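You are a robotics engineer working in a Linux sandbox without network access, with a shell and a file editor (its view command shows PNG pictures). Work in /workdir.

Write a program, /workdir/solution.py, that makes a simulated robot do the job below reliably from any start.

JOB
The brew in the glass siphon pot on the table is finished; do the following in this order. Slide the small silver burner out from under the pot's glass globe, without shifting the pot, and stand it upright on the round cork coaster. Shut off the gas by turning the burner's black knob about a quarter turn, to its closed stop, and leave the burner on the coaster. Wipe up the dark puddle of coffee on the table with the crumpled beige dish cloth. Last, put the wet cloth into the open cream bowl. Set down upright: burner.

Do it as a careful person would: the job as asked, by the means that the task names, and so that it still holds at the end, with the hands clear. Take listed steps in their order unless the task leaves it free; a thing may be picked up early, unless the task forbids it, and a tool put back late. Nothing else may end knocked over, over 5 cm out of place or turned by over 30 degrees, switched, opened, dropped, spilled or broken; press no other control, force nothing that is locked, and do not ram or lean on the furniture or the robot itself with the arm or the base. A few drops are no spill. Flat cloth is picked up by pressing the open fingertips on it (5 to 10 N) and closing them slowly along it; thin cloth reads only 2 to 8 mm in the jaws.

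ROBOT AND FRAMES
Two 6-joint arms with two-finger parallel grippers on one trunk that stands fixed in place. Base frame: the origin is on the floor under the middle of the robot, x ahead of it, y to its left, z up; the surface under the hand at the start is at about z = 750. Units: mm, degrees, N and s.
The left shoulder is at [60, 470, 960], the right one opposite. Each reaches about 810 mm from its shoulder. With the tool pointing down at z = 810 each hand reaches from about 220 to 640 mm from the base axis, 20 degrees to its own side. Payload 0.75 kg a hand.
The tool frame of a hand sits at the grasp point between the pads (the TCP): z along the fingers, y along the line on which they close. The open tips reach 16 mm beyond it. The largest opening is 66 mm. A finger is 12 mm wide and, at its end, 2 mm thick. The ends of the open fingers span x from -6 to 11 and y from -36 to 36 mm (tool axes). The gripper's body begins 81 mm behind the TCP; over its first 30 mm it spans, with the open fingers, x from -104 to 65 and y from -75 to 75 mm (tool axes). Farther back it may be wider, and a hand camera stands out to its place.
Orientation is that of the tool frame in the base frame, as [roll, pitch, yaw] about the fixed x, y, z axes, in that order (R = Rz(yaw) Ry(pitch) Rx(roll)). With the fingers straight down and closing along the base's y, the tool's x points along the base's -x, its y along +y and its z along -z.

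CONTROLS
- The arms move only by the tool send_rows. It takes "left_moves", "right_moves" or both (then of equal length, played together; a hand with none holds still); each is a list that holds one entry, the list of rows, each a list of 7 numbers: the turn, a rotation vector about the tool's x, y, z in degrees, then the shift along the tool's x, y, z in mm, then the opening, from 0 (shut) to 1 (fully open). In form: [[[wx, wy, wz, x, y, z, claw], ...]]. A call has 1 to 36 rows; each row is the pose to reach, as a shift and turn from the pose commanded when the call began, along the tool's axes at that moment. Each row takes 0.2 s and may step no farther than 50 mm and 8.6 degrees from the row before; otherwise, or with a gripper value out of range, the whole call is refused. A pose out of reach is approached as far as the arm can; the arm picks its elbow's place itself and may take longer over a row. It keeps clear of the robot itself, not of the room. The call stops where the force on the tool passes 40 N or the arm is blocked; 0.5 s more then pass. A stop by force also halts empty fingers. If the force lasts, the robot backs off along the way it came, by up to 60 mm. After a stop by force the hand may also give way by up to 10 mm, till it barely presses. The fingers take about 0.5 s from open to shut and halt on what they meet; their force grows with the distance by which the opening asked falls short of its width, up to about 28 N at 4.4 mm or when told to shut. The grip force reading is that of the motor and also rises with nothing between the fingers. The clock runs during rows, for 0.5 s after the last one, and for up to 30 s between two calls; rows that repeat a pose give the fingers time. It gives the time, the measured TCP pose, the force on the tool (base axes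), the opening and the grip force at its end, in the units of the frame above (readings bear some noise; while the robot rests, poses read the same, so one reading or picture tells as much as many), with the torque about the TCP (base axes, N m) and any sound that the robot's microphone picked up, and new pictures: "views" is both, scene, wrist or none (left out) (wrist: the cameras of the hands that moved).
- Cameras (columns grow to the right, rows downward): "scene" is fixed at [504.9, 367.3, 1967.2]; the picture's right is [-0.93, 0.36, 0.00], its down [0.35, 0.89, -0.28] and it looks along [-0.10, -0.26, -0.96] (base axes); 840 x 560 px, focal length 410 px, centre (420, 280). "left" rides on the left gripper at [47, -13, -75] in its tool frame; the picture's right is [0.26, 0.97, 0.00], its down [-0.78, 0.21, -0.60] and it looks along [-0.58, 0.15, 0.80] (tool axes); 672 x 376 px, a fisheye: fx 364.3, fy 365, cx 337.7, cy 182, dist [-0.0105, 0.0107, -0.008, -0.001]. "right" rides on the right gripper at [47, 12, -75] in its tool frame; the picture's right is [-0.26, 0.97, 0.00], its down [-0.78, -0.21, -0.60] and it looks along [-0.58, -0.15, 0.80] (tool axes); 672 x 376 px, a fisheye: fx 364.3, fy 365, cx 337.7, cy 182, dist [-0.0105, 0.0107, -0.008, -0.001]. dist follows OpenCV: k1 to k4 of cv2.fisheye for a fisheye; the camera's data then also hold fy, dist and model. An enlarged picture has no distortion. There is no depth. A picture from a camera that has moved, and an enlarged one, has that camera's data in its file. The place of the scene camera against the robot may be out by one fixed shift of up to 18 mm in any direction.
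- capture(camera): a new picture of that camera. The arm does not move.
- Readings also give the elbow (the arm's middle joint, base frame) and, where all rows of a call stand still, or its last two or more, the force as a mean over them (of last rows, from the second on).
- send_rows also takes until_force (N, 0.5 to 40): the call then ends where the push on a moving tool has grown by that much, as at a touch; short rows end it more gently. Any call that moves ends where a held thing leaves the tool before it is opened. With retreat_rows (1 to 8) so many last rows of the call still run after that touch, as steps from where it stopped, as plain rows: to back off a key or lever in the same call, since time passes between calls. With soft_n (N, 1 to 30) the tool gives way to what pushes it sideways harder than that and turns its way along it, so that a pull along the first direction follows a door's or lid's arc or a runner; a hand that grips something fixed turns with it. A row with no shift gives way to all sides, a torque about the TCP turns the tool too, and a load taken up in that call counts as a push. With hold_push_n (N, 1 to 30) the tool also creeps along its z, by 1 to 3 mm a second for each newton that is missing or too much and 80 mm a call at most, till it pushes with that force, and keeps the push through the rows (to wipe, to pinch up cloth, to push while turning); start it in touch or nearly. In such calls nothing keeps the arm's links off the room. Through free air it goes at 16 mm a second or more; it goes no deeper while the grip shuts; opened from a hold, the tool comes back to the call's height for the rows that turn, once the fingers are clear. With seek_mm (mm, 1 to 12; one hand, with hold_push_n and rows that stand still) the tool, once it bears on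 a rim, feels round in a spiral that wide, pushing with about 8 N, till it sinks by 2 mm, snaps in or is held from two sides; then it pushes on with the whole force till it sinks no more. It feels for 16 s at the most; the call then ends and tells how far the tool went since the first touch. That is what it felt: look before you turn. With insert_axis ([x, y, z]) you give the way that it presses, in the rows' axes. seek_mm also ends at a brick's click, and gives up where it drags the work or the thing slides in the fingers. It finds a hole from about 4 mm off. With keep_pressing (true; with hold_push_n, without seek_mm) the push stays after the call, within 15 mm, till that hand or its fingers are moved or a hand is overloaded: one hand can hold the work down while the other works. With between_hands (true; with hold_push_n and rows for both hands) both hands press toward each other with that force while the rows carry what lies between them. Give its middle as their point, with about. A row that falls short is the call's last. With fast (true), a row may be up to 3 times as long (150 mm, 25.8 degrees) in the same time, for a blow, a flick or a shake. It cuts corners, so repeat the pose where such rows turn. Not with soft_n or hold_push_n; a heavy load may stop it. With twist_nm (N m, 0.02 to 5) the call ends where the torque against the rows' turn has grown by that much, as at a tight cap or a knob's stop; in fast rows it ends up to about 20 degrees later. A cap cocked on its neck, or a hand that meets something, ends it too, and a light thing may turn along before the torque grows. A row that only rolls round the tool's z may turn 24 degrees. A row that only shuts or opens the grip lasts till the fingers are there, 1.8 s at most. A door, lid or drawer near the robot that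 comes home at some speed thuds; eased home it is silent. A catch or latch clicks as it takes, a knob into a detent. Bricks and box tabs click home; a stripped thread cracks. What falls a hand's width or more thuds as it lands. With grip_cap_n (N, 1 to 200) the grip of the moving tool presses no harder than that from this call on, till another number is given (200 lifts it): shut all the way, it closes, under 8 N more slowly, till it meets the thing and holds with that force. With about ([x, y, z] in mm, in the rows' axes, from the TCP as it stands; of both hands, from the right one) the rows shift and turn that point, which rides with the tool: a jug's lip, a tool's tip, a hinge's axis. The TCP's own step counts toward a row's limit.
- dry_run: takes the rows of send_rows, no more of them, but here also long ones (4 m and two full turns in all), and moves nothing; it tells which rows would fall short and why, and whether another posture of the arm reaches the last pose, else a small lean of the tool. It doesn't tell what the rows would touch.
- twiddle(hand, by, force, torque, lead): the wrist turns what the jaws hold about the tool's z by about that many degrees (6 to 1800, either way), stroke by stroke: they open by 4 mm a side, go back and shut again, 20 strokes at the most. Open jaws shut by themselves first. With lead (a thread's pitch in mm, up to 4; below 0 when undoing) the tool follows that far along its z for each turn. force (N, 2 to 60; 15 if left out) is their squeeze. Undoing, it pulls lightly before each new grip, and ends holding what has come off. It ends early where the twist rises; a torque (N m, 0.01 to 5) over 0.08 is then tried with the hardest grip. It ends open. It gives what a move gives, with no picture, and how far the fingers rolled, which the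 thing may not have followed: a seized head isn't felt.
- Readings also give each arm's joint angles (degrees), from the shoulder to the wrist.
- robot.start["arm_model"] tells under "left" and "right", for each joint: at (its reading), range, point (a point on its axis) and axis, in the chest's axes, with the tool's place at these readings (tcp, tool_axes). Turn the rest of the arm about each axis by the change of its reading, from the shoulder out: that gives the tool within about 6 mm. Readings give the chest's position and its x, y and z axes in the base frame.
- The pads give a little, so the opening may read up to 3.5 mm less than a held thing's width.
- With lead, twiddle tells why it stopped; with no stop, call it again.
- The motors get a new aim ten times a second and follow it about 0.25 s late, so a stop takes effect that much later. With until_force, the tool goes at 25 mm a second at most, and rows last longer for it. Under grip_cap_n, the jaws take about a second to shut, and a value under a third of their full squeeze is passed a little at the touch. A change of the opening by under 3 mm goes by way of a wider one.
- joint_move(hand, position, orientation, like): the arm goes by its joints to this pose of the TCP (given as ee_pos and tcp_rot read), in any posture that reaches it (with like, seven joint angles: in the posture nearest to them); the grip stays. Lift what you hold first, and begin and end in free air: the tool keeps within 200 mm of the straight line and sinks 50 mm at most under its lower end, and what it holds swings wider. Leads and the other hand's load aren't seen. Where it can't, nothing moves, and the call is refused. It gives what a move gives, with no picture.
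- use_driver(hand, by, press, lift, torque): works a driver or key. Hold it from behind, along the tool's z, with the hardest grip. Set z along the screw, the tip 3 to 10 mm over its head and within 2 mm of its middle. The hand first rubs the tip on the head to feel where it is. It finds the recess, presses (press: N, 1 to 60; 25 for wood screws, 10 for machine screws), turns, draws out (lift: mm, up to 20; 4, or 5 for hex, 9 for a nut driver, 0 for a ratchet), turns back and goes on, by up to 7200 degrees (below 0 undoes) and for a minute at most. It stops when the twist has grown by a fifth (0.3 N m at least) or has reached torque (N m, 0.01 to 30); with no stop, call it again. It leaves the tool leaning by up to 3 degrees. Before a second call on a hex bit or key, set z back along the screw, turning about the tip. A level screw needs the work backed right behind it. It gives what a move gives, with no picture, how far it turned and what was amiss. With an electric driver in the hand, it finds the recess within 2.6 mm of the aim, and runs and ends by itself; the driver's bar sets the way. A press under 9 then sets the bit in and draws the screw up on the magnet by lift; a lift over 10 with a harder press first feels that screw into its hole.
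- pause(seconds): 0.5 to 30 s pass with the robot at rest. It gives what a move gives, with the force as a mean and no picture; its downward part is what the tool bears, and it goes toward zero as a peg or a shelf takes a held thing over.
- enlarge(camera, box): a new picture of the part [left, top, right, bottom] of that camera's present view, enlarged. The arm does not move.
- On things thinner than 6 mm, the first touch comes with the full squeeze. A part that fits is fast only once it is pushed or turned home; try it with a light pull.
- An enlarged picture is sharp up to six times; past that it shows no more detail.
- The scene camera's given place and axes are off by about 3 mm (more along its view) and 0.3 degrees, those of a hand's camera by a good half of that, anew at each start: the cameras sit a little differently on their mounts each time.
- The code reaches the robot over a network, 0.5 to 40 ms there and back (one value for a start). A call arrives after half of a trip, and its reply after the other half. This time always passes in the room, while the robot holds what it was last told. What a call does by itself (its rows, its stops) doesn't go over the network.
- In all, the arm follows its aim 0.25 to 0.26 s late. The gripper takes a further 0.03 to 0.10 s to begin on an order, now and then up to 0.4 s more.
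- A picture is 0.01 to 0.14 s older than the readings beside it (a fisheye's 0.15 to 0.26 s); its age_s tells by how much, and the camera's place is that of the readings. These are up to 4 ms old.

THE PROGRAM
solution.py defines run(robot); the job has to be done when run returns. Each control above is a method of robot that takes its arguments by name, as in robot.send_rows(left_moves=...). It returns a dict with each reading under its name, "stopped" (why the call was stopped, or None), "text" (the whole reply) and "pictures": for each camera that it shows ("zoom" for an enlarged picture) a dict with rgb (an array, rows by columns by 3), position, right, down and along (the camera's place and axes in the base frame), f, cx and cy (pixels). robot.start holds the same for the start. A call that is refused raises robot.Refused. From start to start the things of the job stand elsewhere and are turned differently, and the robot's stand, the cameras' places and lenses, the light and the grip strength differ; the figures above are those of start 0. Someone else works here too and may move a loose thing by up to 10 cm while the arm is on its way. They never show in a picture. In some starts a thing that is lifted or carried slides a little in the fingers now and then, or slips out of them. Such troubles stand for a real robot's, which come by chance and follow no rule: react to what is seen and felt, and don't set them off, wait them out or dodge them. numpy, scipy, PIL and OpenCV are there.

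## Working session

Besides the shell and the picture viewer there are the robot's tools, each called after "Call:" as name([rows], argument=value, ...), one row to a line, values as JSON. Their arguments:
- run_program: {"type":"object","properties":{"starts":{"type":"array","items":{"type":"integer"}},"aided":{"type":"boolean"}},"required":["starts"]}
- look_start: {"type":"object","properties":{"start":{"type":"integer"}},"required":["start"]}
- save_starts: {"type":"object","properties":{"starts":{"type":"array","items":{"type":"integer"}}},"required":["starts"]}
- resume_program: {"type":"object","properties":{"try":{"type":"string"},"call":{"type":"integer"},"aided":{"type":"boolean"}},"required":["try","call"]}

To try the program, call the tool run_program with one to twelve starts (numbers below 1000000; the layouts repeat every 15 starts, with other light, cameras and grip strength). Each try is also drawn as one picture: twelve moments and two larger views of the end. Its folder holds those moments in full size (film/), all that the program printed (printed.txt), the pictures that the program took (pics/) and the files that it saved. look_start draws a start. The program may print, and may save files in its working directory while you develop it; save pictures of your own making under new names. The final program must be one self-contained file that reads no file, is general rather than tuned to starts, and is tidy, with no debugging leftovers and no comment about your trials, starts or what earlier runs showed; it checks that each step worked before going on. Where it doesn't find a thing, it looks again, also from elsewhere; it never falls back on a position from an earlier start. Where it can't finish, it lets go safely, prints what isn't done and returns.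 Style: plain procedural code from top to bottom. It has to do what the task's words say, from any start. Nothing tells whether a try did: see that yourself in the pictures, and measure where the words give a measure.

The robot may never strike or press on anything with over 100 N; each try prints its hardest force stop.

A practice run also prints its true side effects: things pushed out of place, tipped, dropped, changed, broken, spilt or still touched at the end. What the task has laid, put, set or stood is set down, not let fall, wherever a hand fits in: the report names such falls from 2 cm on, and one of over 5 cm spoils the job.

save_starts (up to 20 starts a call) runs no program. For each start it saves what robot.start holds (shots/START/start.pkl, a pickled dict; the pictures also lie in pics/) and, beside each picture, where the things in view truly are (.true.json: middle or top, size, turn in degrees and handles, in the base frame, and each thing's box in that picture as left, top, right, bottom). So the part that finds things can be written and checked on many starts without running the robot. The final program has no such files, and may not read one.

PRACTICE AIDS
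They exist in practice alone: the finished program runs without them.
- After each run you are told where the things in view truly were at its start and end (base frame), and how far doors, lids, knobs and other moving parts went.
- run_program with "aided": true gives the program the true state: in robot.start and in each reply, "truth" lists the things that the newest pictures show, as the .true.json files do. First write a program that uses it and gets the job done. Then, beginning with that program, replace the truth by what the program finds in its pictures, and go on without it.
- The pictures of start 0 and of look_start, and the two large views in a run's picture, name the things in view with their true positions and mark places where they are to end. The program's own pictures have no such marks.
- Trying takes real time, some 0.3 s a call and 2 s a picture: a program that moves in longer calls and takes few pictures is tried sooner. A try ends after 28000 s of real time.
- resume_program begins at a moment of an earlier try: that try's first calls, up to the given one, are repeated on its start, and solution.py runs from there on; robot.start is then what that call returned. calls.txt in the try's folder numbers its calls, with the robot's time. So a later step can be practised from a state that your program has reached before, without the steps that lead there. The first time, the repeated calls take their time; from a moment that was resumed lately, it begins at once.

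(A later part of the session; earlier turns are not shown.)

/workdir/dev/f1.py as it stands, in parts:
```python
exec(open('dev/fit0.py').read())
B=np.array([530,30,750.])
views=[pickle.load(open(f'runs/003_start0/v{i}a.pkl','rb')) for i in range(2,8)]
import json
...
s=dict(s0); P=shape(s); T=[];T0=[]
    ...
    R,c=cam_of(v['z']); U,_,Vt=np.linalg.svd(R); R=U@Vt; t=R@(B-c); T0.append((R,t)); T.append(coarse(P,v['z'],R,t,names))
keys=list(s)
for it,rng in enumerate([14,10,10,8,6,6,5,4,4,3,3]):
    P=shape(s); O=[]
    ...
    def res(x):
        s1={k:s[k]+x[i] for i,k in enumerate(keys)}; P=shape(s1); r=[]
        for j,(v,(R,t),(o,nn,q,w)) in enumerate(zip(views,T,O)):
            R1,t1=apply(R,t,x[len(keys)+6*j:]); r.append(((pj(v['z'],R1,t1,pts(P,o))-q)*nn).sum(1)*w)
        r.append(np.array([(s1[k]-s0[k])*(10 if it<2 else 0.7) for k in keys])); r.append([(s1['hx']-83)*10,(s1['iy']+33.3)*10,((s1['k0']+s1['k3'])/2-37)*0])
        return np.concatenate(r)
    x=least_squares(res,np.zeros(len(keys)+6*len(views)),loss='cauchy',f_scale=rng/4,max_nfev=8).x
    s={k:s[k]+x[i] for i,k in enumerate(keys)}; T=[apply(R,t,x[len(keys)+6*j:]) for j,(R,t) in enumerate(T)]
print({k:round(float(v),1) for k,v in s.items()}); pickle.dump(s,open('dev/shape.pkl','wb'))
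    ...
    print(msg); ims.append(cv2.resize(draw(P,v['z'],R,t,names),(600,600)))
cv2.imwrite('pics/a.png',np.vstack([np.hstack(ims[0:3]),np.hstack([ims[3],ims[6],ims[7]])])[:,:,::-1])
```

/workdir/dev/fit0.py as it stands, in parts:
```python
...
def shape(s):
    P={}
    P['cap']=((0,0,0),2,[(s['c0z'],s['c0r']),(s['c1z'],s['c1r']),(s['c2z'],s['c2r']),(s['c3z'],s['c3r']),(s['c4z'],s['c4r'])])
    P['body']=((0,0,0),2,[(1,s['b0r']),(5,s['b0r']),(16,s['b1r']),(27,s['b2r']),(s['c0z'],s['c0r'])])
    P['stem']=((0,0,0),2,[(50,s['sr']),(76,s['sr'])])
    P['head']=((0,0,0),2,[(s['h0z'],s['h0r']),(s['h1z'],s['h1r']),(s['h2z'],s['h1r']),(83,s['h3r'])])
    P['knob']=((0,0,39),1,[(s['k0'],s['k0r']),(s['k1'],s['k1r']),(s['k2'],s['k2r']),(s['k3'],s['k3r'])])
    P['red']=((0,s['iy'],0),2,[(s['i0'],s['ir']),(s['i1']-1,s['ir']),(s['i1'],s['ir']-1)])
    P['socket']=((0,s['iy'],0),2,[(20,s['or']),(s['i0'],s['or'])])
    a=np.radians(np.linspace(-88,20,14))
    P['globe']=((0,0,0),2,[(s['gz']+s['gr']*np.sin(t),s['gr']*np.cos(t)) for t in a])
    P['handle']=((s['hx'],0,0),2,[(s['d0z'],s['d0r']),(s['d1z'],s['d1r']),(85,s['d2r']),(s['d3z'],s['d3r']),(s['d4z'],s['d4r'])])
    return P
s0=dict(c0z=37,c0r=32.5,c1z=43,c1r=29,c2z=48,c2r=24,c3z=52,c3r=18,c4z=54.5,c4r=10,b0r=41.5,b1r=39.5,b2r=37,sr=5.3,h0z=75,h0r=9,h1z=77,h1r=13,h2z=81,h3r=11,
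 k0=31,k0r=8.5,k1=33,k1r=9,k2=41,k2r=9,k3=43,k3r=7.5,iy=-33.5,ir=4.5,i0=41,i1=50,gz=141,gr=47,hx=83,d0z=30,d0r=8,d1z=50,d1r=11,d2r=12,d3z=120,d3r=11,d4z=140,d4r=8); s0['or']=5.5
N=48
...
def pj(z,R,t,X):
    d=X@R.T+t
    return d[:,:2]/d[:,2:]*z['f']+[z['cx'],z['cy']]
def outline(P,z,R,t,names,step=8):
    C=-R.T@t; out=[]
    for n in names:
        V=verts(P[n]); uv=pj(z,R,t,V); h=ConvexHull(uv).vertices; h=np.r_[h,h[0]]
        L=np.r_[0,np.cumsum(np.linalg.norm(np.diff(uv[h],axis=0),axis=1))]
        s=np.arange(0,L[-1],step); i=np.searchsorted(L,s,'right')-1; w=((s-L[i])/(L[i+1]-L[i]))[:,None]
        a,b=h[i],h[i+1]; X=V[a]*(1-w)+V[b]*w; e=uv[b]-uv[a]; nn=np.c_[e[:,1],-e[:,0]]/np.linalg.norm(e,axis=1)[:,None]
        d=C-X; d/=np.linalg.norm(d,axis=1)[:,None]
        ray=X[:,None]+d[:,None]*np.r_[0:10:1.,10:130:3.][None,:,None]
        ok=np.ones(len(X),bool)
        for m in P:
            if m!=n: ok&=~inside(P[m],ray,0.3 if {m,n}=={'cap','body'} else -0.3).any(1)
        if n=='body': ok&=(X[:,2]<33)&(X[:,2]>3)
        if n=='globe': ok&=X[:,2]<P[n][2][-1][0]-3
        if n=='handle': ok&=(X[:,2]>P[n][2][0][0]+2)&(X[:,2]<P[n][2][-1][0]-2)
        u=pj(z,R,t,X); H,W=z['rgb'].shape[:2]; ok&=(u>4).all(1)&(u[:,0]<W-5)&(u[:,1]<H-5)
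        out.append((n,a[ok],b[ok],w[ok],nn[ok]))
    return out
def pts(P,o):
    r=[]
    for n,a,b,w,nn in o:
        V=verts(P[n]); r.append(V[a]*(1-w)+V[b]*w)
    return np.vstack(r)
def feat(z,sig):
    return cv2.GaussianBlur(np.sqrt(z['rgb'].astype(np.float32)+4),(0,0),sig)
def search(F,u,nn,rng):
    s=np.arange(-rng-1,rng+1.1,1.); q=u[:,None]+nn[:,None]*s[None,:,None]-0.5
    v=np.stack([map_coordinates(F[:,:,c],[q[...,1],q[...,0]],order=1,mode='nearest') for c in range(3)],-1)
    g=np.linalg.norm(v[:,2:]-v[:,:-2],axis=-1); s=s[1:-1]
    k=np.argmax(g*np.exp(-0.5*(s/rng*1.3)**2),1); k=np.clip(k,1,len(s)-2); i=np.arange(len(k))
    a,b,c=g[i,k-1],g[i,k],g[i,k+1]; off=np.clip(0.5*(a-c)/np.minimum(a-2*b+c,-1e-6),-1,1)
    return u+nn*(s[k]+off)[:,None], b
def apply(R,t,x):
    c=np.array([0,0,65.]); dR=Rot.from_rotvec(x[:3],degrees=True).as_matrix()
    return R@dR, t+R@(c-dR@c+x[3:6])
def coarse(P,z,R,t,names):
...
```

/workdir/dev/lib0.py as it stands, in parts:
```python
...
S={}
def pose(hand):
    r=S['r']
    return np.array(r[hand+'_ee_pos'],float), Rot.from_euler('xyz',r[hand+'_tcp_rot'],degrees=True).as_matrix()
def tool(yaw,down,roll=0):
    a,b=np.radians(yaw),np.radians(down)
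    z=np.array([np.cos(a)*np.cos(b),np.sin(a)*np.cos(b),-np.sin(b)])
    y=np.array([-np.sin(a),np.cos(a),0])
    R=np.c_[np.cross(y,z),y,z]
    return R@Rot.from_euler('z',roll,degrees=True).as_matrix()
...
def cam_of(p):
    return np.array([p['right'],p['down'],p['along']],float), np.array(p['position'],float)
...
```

View /workdir/pics/a.png

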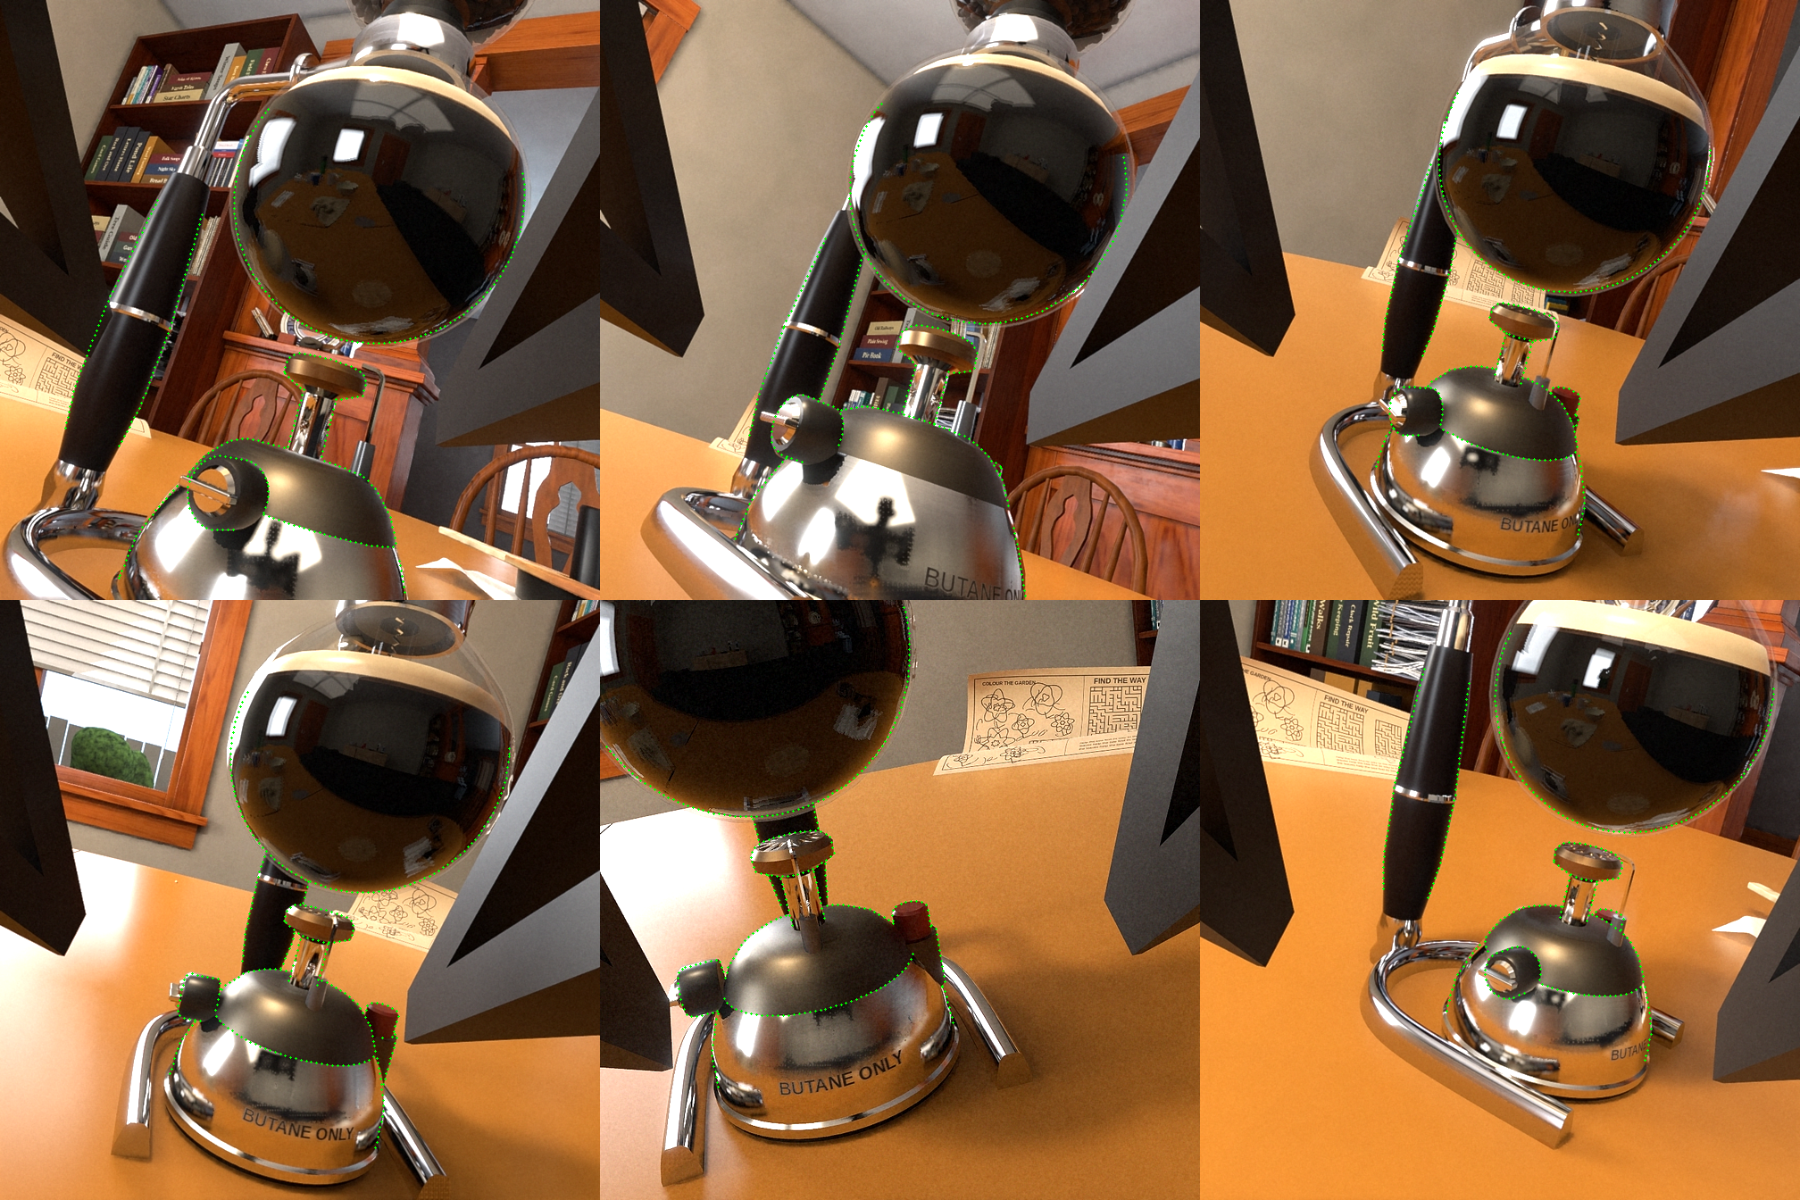

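```bash
cd /workdir; python3 - <<'E'
import re
t=open('dev/fit0.py').read()
t=t.replace("P['body']=((0,0,0),2,[(1,s['b0r']),(5,s['b0r']),(16,s['b1r']),(27,s['b2r']),(s['c0z'],s['c0r'])])","P['body']=((0,0,0),2,[(s['b0z'],s['b0r']),(5,s['b0r']),(5.5,s['b3r']),(16,s['b1r']),(27,s['b2r']),(s['c0z'],s['c0r'])])")
t=t.replace("(83,s['h3r'])","(s['h3z'],s['h3r'])").replace("s0['or']=5.5","s0['or']=5.5; s0.update(b0z=1,b3r=40,h3z=82,ir=5.5,c4z=53,c3z=52,c2z=49,c2r=23.5,c1z=43.5,c1r=28.5,c0r=31.8,gz=138,gr=47.5,d0r=9.5,d1r=12,d2r=13,h0r=7,k0r=7.5,k1r=8,k2r=8,k3r=7,h1r=12.8)")
t=t.replace("ok&=(X[:,2]<33)&(X[:,2]>3)","ok&=(X[:,2]<33)")
open('dev/fit0.py','w').write(t)
t=open('dev/f1.py').read()
t=t.replace("keys=list(s)","keys=[k for k in s if k not in ('hx','iy','b0r')]; s['iy']=-33.3").replace("s1={k:s[k]+x[i] for i,k in enumerate(keys)}","s1=s|{k:s[k]+x[i] for i,k in enumerate(keys)}").replace("    s={k:s[k]+x[i]","    s=s|{k:s[k]+x[i]")
t=t.replace("; r.append([(s1['hx']-83)*10,(s1['iy']+33.3)*10,((s1['k0']+s1['k3'])/2-37)*0])","")
t=t.replace("[14,10,10,8,6,6,5,4,4,3,3]","[14,10,10,8,8,6,6,6,5,5,4,4,3,3]").replace("ims[0:3]),np.hstack([ims[3],ims[6],ims[7]])","[ims[0],ims[2],ims[5]]),np.hstack([ims[3],ims[8],ims[7]])")
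open('dev/f1.py','w').write(t)
E
time python3 dev/f1.py
```

```text
{'c0z': 36.7, 'c0r': 31.4, 'c1z': 41.7, 'c1r': 29.0, 'c2z': 49.0, 'c2r': 23.5, 'c3z': 52.0, 'c3r': 18.0, 'c4z': 52.9, 'c4r': 20.9, 'b0r': 41.5, 'b1r': 39.5, 'b2r': 36.4, 'sr': 5.3, 'h0z': 77.0, 'h0r': 7.0, 'h1z': 77.5, 'h1r': 13.0, 'h2z': 77.8, 'h3r': 11.0, 'k0': 30.7, 'k0r': 7.9, 'k1': 33.6, 'k1r': 8.0, 'k2': 41.4, 'k2r': 8.1, 'k3': 43.1, 'k3r': 6.9, 'iy': -33.3, 'ir': 5.9, 'i0': 40.2, 'i1': 49.8, 'gz': 137.6, 'gr': 47.7, 'hx': 83.0, 'd0z': 30.0, 'd0r': 9.6, 'd1z': 51.2, 'd1r': 12.7, 'd2r': 12.9, 'd3z': 120.4, 'd3r': 10.6, 'd4z': 140.0, 'd4r': 9.6, 'or': 7.5, 'b0z': 2.6, 'b3r': 40.0, 'h3z': 80.2}
rot err [-2.1  2.7  2.2] cam err [-0.4  4.6  4.2] tcp err [3.4 6.9 4.9] rot in tool [-0.9 -1.  -3.8] q [26.6, 44.4, 0.0, 100.5, -61.1, -47.8, 32.0]
rot err [-3.7 -0.3  2.8] cam err [ 1.3  2.5 -7.7] tcp err [ 3.6  7.7 -4.1] rot in tool [-2.1 -2.9 -3.1] q [41.7, 43.5, 0.0, 112.8, -4.3, -50.8, 2.0]
rot err [-2.7  2.7  3.3] cam err [-0.5  3.6  2. ] tcp err [1.9 7.2 1. ] rot in tool [-0.1  0.  -5. ] q [41.9, 27.4, 0.0, 113.3, -13.7, -11.1, 11.2]
rot err [-2.2  1.5  3.2] cam err [0.7 1.4 3.9] tcp err [1.3 5.8 2.2] rot in tool [-0.8  0.6 -4. ] q [57.5, 32.1, 0.0, 104.3, 89.9, -28.2, -63.3]
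rot err [-2.6  1.6  2.6] cam err [0.4 2.6 0.9] tcp err [ 1.8  7.6 -0.8] rot in tool [-1.8  0.6 -3.6] q [58.4, 46.1, 0.0, 103.9, 48.5, -53.1, -22.9]
rot err [-3.   0.4  2.8] cam err [ 1.7  1.7 -0.7] tcp err [ 1.   6.5 -2.1] rot in tool [-1.3  0.4 -3.9] q [65.7, 48.9, 0.0, 84.3, 94.2, -56.0, -53.6]
rot err [0.8 1.6 0. ] cam err [-0.6 -4.7  0.1]
rot err [-1.4  1.8  3.7] cam err [-7.9  4.3  3.1]
rot err [1.1 1.7 0.2] cam err [-0.8 -4.8  2.8]
rot err [-0.   1.9 -0.1] cam err [-2.1 -6.  -2.6]
real	1m17.233s
user	1m36.311s
sys	0m0.763s
```

```bash
cd /workdir; cat > dev/f2.py <<'E'
exec(open('dev/fit0.py').read())
B=np.array([530,30,750.])
s=dict(s0); s.update(iy=-33.3,c0z=36.7,c0r=31.4,c1z=42,c1r=29,c2z=48,c2r=23.8,c3z=51.8,c3r=18,c4z=53,c4r=10,k0=30.7,k3=43.1,ir=5.8,i0=40.2,i1=49.8,gz=137.6,gr=47.7,h0z=72,h1z=75,h2z=79,h3z=81,h1r=13)
P=shape(s); names=['cap','body','stem','head','knob','red','globe','handle']
def orth(z):
    R,c=cam_of(z); U,_,Vt=np.linalg.svd(R); return U@Vt,c
def refine(P,z,R,t,names,rs=(14,10,8,6,4,3,3)):
    F=feat(z,1)
    for rng in rs:
        o=outline(P,z,R,t,names,5); nn=np.vstack([k[4] for k in o]); X=pts(P,o); q,g=search(F,pj(z,R,t,X),nn,rng); w=np.minimum(g,1)
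        x=least_squares(lambda x:((pj(z,*apply(R,t,x),X)-q)*nn).sum(1)*w,np.zeros(6),loss='cauchy',f_scale=rng/4).x
        R,t=apply(R,t,x)
    return R,t
if __name__=='__main__':
  ims=[]
  for i,ax in [(7,'y'),(2,'x')]:
    a=pickle.load(open(f'runs/003_start0/v{i}a.pkl','rb'))['z']; b=pickle.load(open(f'runs/003_start0/v{i}b.pkl','rb'))['z']
    R,c=orth(a); R1,t1=refine(P,a,*coarse(P,a,R,R@(B-c),names),names); Q=orth(b)[0]@R.T; R1,t1=Q@R1,Q@t1
    C=-R1.T@t1; print(C)
    h=np.array([C[1],-C[0],0]); h/=np.linalg.norm(h); h=-h
    k=9; U,Z=np.meshgrid(np.arange(-50*k,50*k)/k,95-np.arange(80*k)/k); X=U[...,None]*h+Z[...,None]*[0,0,1]
    uv=pj(b,R1,t1,X.reshape(-1,3)).reshape(*U.shape,2).astype(np.float32)-0.5
    im=cv2.remap(np.clip(b['rgb']*1.8,0,255).astype(np.uint8),uv[...,0],uv[...,1],cv2.INTER_CUBIC); g=im.copy()
    for u in range(-50,50,5): cv2.line(g,((u+50)*k,0),((u+50)*k,800),(0,255,0),1); cv2.putText(im,str(u),((u+50)*k,12),0,0.4,(255,255,0))
    for z in range(20,95,5): cv2.line(g,(0,(95-z)*k),(900,(95-z)*k),(0,255,0),1); cv2.putText(im,str(z),(0,(95-z)*k),0,0.4,(255,255,0))
    ims.append(cv2.addWeighted(im,0.8,g,0.2,0))
  cv2.imwrite('pics/a.png',np.hstack(ims)[:,:,::-1])
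E
python3 dev/f2.py
```

```text
[-176.9  -10.8   60.4]
[-67.2 156.5  54.9]
```

View /workdir/pics/a.png

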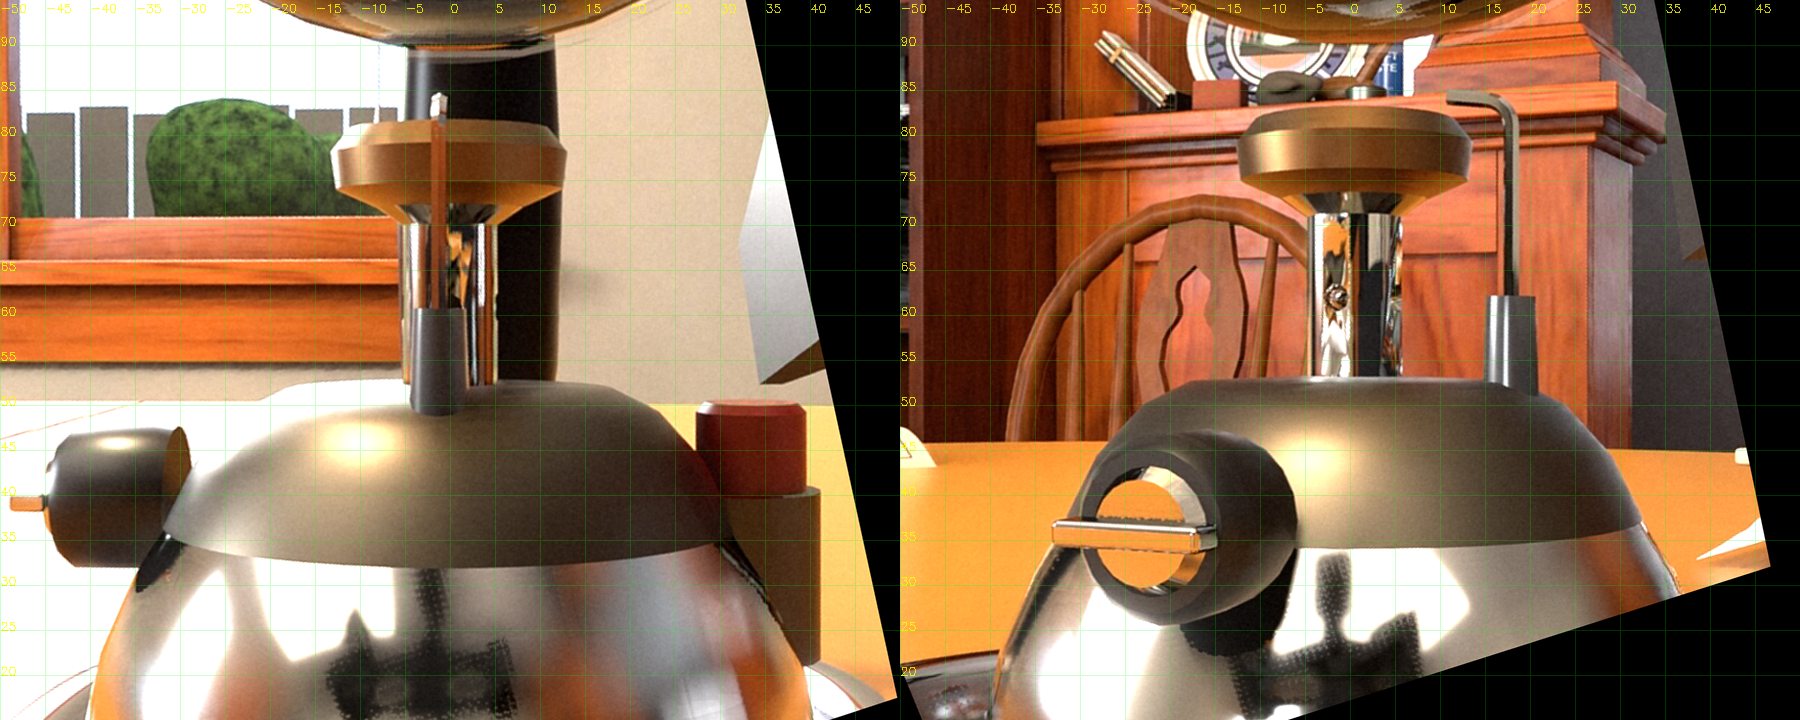

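```bash
cd /workdir; cat > dev/kin.py <<'E'
JOINTS=[0,1,3,4,5,6]
def fk(hand,q):
    m=S['model'][hand]; R=np.eye(3); t=np.zeros(3); pts=[]; axes=[]
    for i in JOINTS:
        a=np.array(m['axis'][i]); a/=np.linalg.norm(a); p=np.array(m['point'][i])
        pts.append(R@p+t); axes.append(R@a)
        Q=Rot.from_rotvec(a*np.radians(q[i]-m['at'][i])).as_matrix()
        t=t+R@(p-Q@p); R=R@Q
    c=S['chest']
    return R@m['tcp']+t+c, R@np.array(m['tool_axes']).T, np.array(pts)+c, np.array(axes)
def ik(hand,p,R,q0):
    q=np.array(q0,float); lim=np.array(S['model'][hand]['range'])
    for i in range(60):
        p1,R1,P,A=fk(hand,q)
        e=np.r_[p-p1,200*Rot.from_matrix(R@R1.T).as_rotvec()]
        if np.linalg.norm(e)<0.05: break
        J=np.r_[np.cross(A,p1-P).T,200*A.T]
        d=np.degrees(np.linalg.solve(J.T@J+25*np.eye(6),J.T@e))
        q[JOINTS]+=d*min(1,20/np.abs(d).max()); q=np.clip(q,lim[:,0],lim[:,1])
    return q,np.linalg.norm(e)
E
cat > dev/k1.py <<'E'
exec(open('dev/lib0.py').read()); exec(open('dev/kin.py').read())
d=pickle.load(open('shots/0/start.pkl','rb')); S['model']=d['arm_model']; S['chest']=np.array(d['chest position'])
for i in range(2,8):
    S['r']=pickle.load(open(f'runs/003_start0/v{i}a.pkl','rb'))['r']; p,R=pose('left'); p1,R1,_,_=fk('left',S['r']['left_joint angles']); print(p1-p,Rot.from_matrix(R1@R.T).as_rotvec(degrees=True))
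for B in [(530,30),(580,80),(580,-20),(530,-20),(580,30)]:
  for yaw in (20,30,40,50):
    out=[]
    for down,dist,dz in [(15,8,0),(15,70,0),(45,110,25)]:
        R=tool(yaw,down); p=np.r_[B,818+dz]-dist*np.array([np.cos(np.radians(yaw)),np.sin(np.radians(yaw)),0])
        q,e=ik('right',p,R,[45,45,0,90,0,-40,0]); out.append(f'{np.round(q[JOINTS]).astype(int)} {e:.0f}')
    print(B,yaw,*out)
E
python3 dev/k1.py
```

```text
[-0.1 -0.2  0. ] [-0.  -0.  -0.1]
[-0.  -0.2  0. ] [ 0.  0. -0.]
[-0.1 -0.4  0.2] [ 0.  -0.   0.1]
[ 0.   0.3 -0.4] [ 0.  -0.  -0.1]
[-0.  -0.2 -0.1] [-0.  -0.1 -0. ]
[-0.  -0.   0.1] [-0.   0.  -0.1]
(530, 30) 20 [ 57  59  72  62 -41 -44] 0 [ 61  52  88  59 -48 -35] 0 [ 61  38  88 120 -32 -93] 0
(530, 30) 30 [ 53  56  78  42 -35 -30] 0 [ 57  49  95  38 -44 -22] 0 [ 56  34  95 116 -20 -98] 0
(530, 30) 40 [ 50  55  81  18 -32 -13] 0 [ 51  47  99  16 -42  -9] 0 [  51   32   98  121   -9 -114] 0
(530, 30) 50 [ 45  54  82  -8 -31   6] 0 [ 45  47 100  -8 -42   4] 0 [ 45  32  99  42   5 -46] 0
(580, 80) 20 [ 55  70  38  84 -34 -72] 57 [ 59  62  64  69 -41 -51] 0 [  59   50   63  134  -38 -111] 0
(580, 80) 30 [ 52  69  48  63 -24 -55] 0 [ 55  58  74  47 -34 -34] 0 [  55   46   72  137  -26 -123] 0
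(580, 80) 40 [ 49  67  54  30 -18 -27] 0 [ 50  56  78  20 -30 -14] 0 [ 50  44  77 -25  16  31] 0
(580, 80) 50 [ 45  67  54 -16 -16  14] 0 [ 45  56  79 -10 -30   7] 0 [ 45  43  78  14  15 -17] 0
(580, -20) 20 [ 49  57  76  51 -37 -36] 0 [ 53  50  92  47 -45 -28] 0 [ 52  36  92 117 -25 -96] 0
(580, -20) 30 [ 45  55  80  28 -33 -20] 0 [ 47  48  98  25 -43 -15] 0 [  47   33   97  117  -13 -105] 0
(580, -20) 40 [ 41  54  82   2 -31  -2] 0 [ 41  47 100   2 -42  -1] 0 [ 41  32  99 -14   4  15] 0
(580, -20) 50 [ 37  55  80 -24 -32  17] 0 [ 35  48  98 -21 -42  12] 0 [  36   33   98 -118  -11  108] 0
(530, -20) 20 [ 54  53  86  51 -43 -32] 0 [ 58  47 100  50 -51 -26] 0 [ 57  32 100 110 -27 -84] 0
(530, -20) 30 [ 50  51  90  31 -39 -20] 0 [ 53  45 106  30 -49 -15] 0 [ 52  29 106 100 -16 -85] 0
(530, -20) 40 [ 45  50  93   9 -38  -5] 0 [ 46  44 109   8 -48  -4] 0 [ 46  27 108  83  -4 -79] 0
(530, -20) 50 [ 41  50  92 -14 -38   9] 0 [ 40  44 108 -14 -48   6] 0 [ 40  28 108 -90  -7  82] 0
(580, 30) 20 [ 52  64  60  65 -35 -51] 0 [ 56  55  80  57 -43 -38] 0 [  56   42   79  126  -31 -104] 0
(580, 30) 30 [ 49  61  67  42 -28 -33] 0 [ 52  52  87  35 -38 -23] 0 [  51   39   86  129  -19 -115] 0
(580, 30) 40 [ 45  60  70  12 -25 -10] 0 [ 46  51  90  10 -36  -7] 0 [ 46  37  89 -26  10  29] 0
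(580, 30) 50 [ 42  60  69 -19 -25  15] 0 [ 40  51  90 -16 -37  10] 0 [ 41  38  89  36  11 -42] 0
```

```bash
cd /workdir; cat > dev/core.py <<'E'
import numpy as np
import cv2
from scipy.ndimage import map_coordinates
from scipy.optimize import least_squares
from scipy.spatial import ConvexHull
from scipy.spatial.transform import Rotation

TABLE = 750.0
JOINTS = [0, 1, 3, 4, 5, 6]
UP = np.array([0.0, 0.0, 1.0])
state = {}


class GiveUp(Exception):
    """The job cannot be carried on."""


# ---------------------------------------------------------------- geometry

def turn(vector):
    """Rotation matrix of a rotation vector in degrees."""
    return Rotation.from_rotvec(np.asarray(vector, float), degrees=True).as_matrix()


def turn_vector(R):
    return Rotation.from_matrix(R).as_rotvec(degrees=True)


def level(heading):
    """Horizontal unit vector."""
    return np.array([np.cos(np.radians(heading)), np.sin(np.radians(heading)), 0.0])


def heading_of(v):
    return np.degrees(np.arctan2(v[1], v[0]))


def wrap(angle):
    return (angle + 180.0) % 360.0 - 180.0


def at_height(p, z):
    return np.array([p[0], p[1], z], float)


def tool_axes(heading, pitch):
    """Fingers along the heading, pitched down, closing level, with the camera underneath."""
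    z = level(heading) * np.cos(np.radians(pitch)) - UP * np.sin(np.radians(pitch))
    y = level(heading + 90)
    return np.column_stack([np.cross(y, z), y, z])


# ---------------------------------------------------------------- arms

def call(name, **arguments):
    reply = getattr(state["robot"], name)(**arguments)
    if "left_ee_pos" in reply:
        state["reading"] = reply
    return reply


def reading(hand, name):
    return np.array(state["reading"][hand + "_" + name], float)


def pose(hand):
    R = Rotation.from_euler("xyz", reading(hand, "tcp_rot"), degrees=True).as_matrix()
    return reading(hand, "ee_pos"), R


def forward(hand, q):
    """Tool place and axes at these joint angles, with a point and the axis of each joint."""
    model = state["model"][hand]
    R, t, points, axes = np.eye(3), np.zeros(3), [], []
    for i in JOINTS:
        axis = np.array(model["axis"][i]) / np.linalg.norm(model["axis"][i])
        point = np.array(model["point"][i])
        points.append(R @ point + t)
        axes.append(R @ axis)
        Q = turn(axis * (q[i] - model["at"][i]))
        t, R = t + R @ (point - Q @ point), R @ Q
    tool = Rotation.from_matrix(R @ np.array(model["tool_axes"]).T).as_matrix()
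    return R @ model["tcp"] + t + state["chest"], tool, np.array(points) + state["chest"], np.array(axes)


def inverse(hand, p, R, seed):
    """Joint angles near the seed for a tool pose, and by how much (mm) they miss it."""
    q, limits = np.array(seed, float), np.array(state["model"][hand]["range"])
    for _ in range(60):
        p1, R1, points, axes = forward(hand, q)
        miss = np.r_[p - p1, 200 * np.radians(turn_vector(R @ R1.T))]
        if np.linalg.norm(miss) < 0.03:
            break
        J = np.r_[np.cross(axes, p1 - points).T, 200 * axes.T]
        step = np.degrees(np.linalg.solve(J.T @ J + 25 * np.eye(6), J.T @ miss))
        q[JOINTS] += step * min(1.0, 20 / np.abs(step).max())
        q = np.clip(q, limits[:, 0], limits[:, 1])
    return q, np.linalg.norm(miss)


def send(hand, poses, grip=None, **options):
    """Command a row of absolute poses, and keep track of the pose that was commanded last."""
    if grip is not None:
        state["grip"][hand] = grip
    reply = None
    for first in range(0, len(poses), 36):
        p0, R0 = state["aim"][hand]
        part = poses[first:first + 36]
        rows = [[*map(float, turn_vector(R0.T @ R)), *map(float, R0.T @ (p - p0)), float(state["grip"][hand])]
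                for p, R in part]
        reply = call("send_rows", **{hand + "_moves": [rows]}, **options)
        state["aim"][hand] = part[-1]
        if reply["stopped"]:
            state["aim"][hand] = pose(hand)
            break
    return reply


def line(start, end, mm=40.0, degrees=8.0):
    (p0, R0), (p1, R1) = start, end
    w = turn_vector(R1 @ R0.T)
    n = int(max(1, np.ceil(np.linalg.norm(p1 - p0) / mm), np.ceil(np.linalg.norm(w) / degrees)))
    return [(p0 + (p1 - p0) * i / n, turn(w * i / n) @ R0) for i in range(1, n + 1)]


def move(hand, p, R, grip=None, mm=40.0, degrees=8.0, **options):
    return send(hand, line(state["aim"][hand], (np.array(p, float), R), mm, degrees), grip, **options)


def swing_to(hand, p, R, seed):
    """Change posture by the joints, in free air."""
    q, _ = inverse(hand, p, R, seed)
    call("joint_move", hand=hand, position=[float(v) for v in p], like=[float(v) for v in q],
         orientation=[float(v) for v in Rotation.from_matrix(R).as_euler("xyz", degrees=True)])
    state["aim"][hand] = (np.array(p, float), R)


def begin(robot):
    state.update(robot=robot, reading=robot.start, model=robot.start["arm_model"],
                 chest=np.array(robot.start["chest position"], float), grip={"left": 1.0, "right": 1.0},
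                 lens=dict(robot.start["pictures"]), mount={"left": np.zeros(3), "right": np.zeros(3)})
    state["aim"] = {hand: pose(hand) for hand in ("left", "right")}

E
cat > dev/dbg.py <<'E'
import pickle
np.set_printoptions(precision=1, suppress=True, linewidth=200)
def show(hand,tag=''):
    r=state['reading']; p,R=pose(hand); pa,Ra=state['aim'][hand]
    print(tag,'t',r['t'],hand,p,'aim-p',pa-p,turn_vector(Ra@R.T),'F',r[hand+'_wrist_force'],'op',r[hand+'_opening'],r[hand+'_grip_force'],'q',reading(hand,'joint angles')[JOINTS],r['stopped'])
def dump(name,obj):
    pickle.dump(obj,open(name+'.pkl','wb'))
def truth(name):
    for t in state['reading'].get('truth',[]):
        if t['name']==name: return t
E
cat > dev/e3.py <<'E'
def run(robot):
    begin(robot)
    move('left',[300,300,1100],tool_axes(0,90))
    B=np.array([530,30,818.]); R=tool_axes(35,22); p=B-90*level(35)+[0,0,10]
    swing_to('right',p-40*level(35)+[0,0,100],R,[45,45,0,90,0,-40,0]); show('right'); print(state['reading']['text'])
    move('right',p,R); show('right')
    log=[]
    def rec(pic):
        z=call('enlarge',camera='right',box=[230,12,570,352])['pictures']['zoom'] if pic else None
        log.append(dict(aim=state['aim']['right'],r={k:v for k,v in state['reading'].items() if k!='pictures'},z=z))
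    rec(True)
    for ax in range(3):
        for k,d in enumerate([2,4,6,8,10,12,14,16,14,12,10,8,6,4,2,0,-2,-4,-6,-8,-10,-12,-10,-8,-6,-4,-2,0]):
            move('right',p+np.eye(3)[ax]*d*[-1,1,1][ax],R); rec(k in (7,11,15,21,27))
    for ax in range(3):
        for k,d in enumerate([1,2,3,4,3,2,1,0,-1,-2,-3,-4,-3,-2,-1,0]):
            move('right',p,R@turn(np.eye(3)[ax]*d)); rec(k in (3,11))
    dump('log',log)
E
cat dev/core.py dev/dbg.py dev/e3.py > solution.py
```

```text
(no output)
```

Call:
run_program(starts=[0])

```text
start 0: the program ran to its end; ended at 103 s after 157 calls; force stops 0; side effects: none; picture: runs/004_start0/film.png
truly, at the start (base frame, mm): butane burner middle [530.0, 30.0, 792.0], turned -180.0 degrees; coaster middle [347.0, -11.0, 753.0], turned -107.0 degrees; gas knob middle [530.0, 67.0, 789.0], turned to 90.0 degrees (shut 0.0, open 120.0); beige dish cloth middle [496.0, 389.0, 761.0], its own corners [[521.0, 366.0, 753.0], [459.0, 255.0, 754.0], [369.0, 473.0, 754.0], [605.0, 488.0, 755.0]], 68% lying open; cream waste bowl middle [405.0, 573.0, 784.0], turned 5.0 degrees; glass brewing chamber middle [530.0, 30.0, 979.0], turned 180.0 degrees; paper towel middle [421.0, -233.0, 753.0], its own corners [[538.0, -204.0, 752.0], [342.0, -155.0, 760.0], [311.0, -265.0, 751.0], [514.0, -315.0, 751.0]], 93% lying open; bamboo stirring paddle middle [477.0, -246.0, 772.0], turned 142.0 degrees; black chamber stand middle [438.0, -264.0, 786.0], turned -180.0 degrees; igniter button middle [530.0, -3.0, 795.0], slid to -0.0 (shut 0.0, open 4.0); black coffee scoop middle [370.0, -330.0, 756.0], turned 142.0 degrees; glass siphon pot middle [554.0, 30.0, 850.0], turned 180.0 degrees; smoked plastic grounds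 cup middle [259.0, -321.0, 778.0], turned 172.0 degrees
truly, at the end (base frame, mm): butane burner middle [530.0, 30.0, 792.0], turned -180.0 degrees; coaster middle [347.0, -11.0, 753.0], turned -107.0 degrees; gas knob middle [530.0, 67.0, 789.0], turned to 90.0 degrees (shut 0.0, open 120.0); beige dish cloth middle [496.0, 389.0, 761.0], its own corners [[521.0, 366.0, 753.0], [459.0, 255.0, 754.0], [369.0, 473.0, 754.0], [605.0, 488.0, 755.0]], 68% lying open; cream waste bowl middle [405.0, 573.0, 784.0], turned 5.0 degrees; igniter button middle [530.0, -3.0, 795.0], slid to -0.0 (shut 0.0, open 4.0); glass siphon pot middle [554.0, 30.0, 850.0], turned 180.0 degrees; bamboo stirring paddle middle [477.0, -246.0, 772.0], turned 142.0 degrees; paper towel middle [421.0, -233.0, 753.0], its own corners [[538.0, -204.0, 752.0], [342.0, -155.0, 760.0], [311.0, -265.0, 751.0], [514.0, -315.0, 751.0]], 93% lying open; glass brewing chamber middle [530.0, 30.0, 979.0], turned 180.0 degrees; black chamber stand middle [438.0, -264.0, 786.0], turned -180.0 degrees; black coffee scoop middle [370.0, -330.0, 756.0], turned 142.0 degrees; smoked plastic grounds cup middle [259.0, -321.0, 778.0], turned 172.0 degrees
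truly, parts that move: gas knob turns from 0 (shut) to 120 (open) degrees: 90 at the start, 90 to 90 on the way, 90 at the end; igniter button slides from 0 (shut) to 4 (open) mm: -0 at the start, -0 to -0 on the way, -0 at the end
 t 4.3 right [424.6 -44.7 925.7] aim-p [-1.1  0.1  2.3] [-0.2 -0.5 -0. ] F [4.0, 2.9, 4.7] op 65.9 0.0 q [ 56.2  22.8 112.   44.3 -28.4 -31.9] None
t: 4.3
left_ee_pos: [301.9, 298.3, 1096.4]
left_tcp_rot: [179.7, -0.8, -179.8]
left_wrist_force: [12.7, -9.0, 7.2]
left_moment: [0.27, 0.21, 0.05]
left_opening: 65.9
left_grip_force: 0.1
left_joint angles: [35.2, -11.0, 0.0, 95.2, 0.2, 96.6, 35.4]
left_elbow: [61.0, 469.0, 1266.1]
right_ee_pos: [424.6, -44.7, 925.7]
right_tcp_rot: [178.8, 67.7, -146.1]
right_wrist_force: [4.0, 2.9, 4.7]
right_moment: [-0.14, 0.32, 0.26]
right_opening: 65.9
right_grip_force: 0.0
right_joint angles: [56.2, 22.8, 0.0, 112.0, 44.3, -28.4, -31.9]
right_elbow: [155.0, -328.1, 1213.1]
chest position: [0.1, 0.0, 960.0]
chest axes: [[1.0, 0.0, 0.0], [0.0, 1.0, 0.0], [0.0, 0.0, 1.0]]
 t 5.5 right [450.9 -25.7 821. ] aim-p [5.4 4.1 7. ] [ 1.  -1.1 -0. ] F [-7.8, -10.9, 7.5] op 65.9 0.0 q [ 54.6  41.4 103.4  32.9 -34.4 -20.2] None
```

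```bash
cd /workdir; cat > dev/h1.py <<'E'
exec(open('dev/core.py').read()); exec(open('dev/dbg.py').read())
from PIL import Image, ImageDraw
d=pickle.load(open('shots/0/start.pkl','rb')); state['model']=d['arm_model']; state['chest']=np.array(d['chest position'])
log=pickle.load(open('runs/004_start0/log.pkl','rb'))
A=[];Q=[];T=[];PA=[];PM=[]
for l in log:
    state['reading']=l['r']; q=reading('right','joint angles'); qa,_=inverse('right',*l['aim'],q); qm,_=inverse('right',*pose('right'),q)
    A.append(qa[JOINTS]);Q.append(qm[JOINTS]); p,R,P,Ax=forward('right',q); J=np.r_[np.cross(Ax,p-P).T/1000,Ax.T]
    T.append(J.T@np.r_[reading('right','wrist_force'),reading('right','moment')]); PA.append(l['aim'][0]); PM.append(pose('right')[0])
A=np.array(A);Q=np.array(Q);T=np.array(T);PA=np.array(PA);PM=np.array(PM)
np.set_printoptions(precision=2)
print('min',(A-Q).min(0),'max',(A-Q).max(0))
for j in range(6): print(j,np.polyfit((A-Q)[:,j],T[:,j],1),np.corrcoef((A-Q)[:,j],T[:,j])[0,1])
im=Image.new('RGB',(1400,1080),'white'); D=ImageDraw.Draw(im)
for j in range(9):
    a,q=(A[:,j],Q[:,j]) if j<6 else (PA[:,j-6],PM[:,j-6]); lo,hi=min(a.min(),q.min()),max(a.max(),q.max())
    for v,c in ((a,'red'),(q,'blue')): D.line([(i*10+20,j*120+115-(x-lo)/(hi-lo)*110) for i,x in enumerate(v)],fill=c)
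    D.text((0,j*120),f'{j} range {hi-lo:.1f}',fill='black')
im.save('pics/a.png')
E
python3 dev/h1.py
```

```text
min [-0.34 -2.76 -1.09 -1.11 -0.72 -0.74] max [0.33 0.16 0.56 0.8  0.54 0.87]
0 [-3.41 -0.03] -0.6752403737092219
1 [-3.25 -3.44] -0.9687181192960648
2 [-4.58 -0.8 ] -0.8986450075528819
3 [0.18 0.14] 0.1833490910480887
4 [-0.02  0.27] -0.007368784014043167
5 [0.07 0.  ] 0.278597245063353
```

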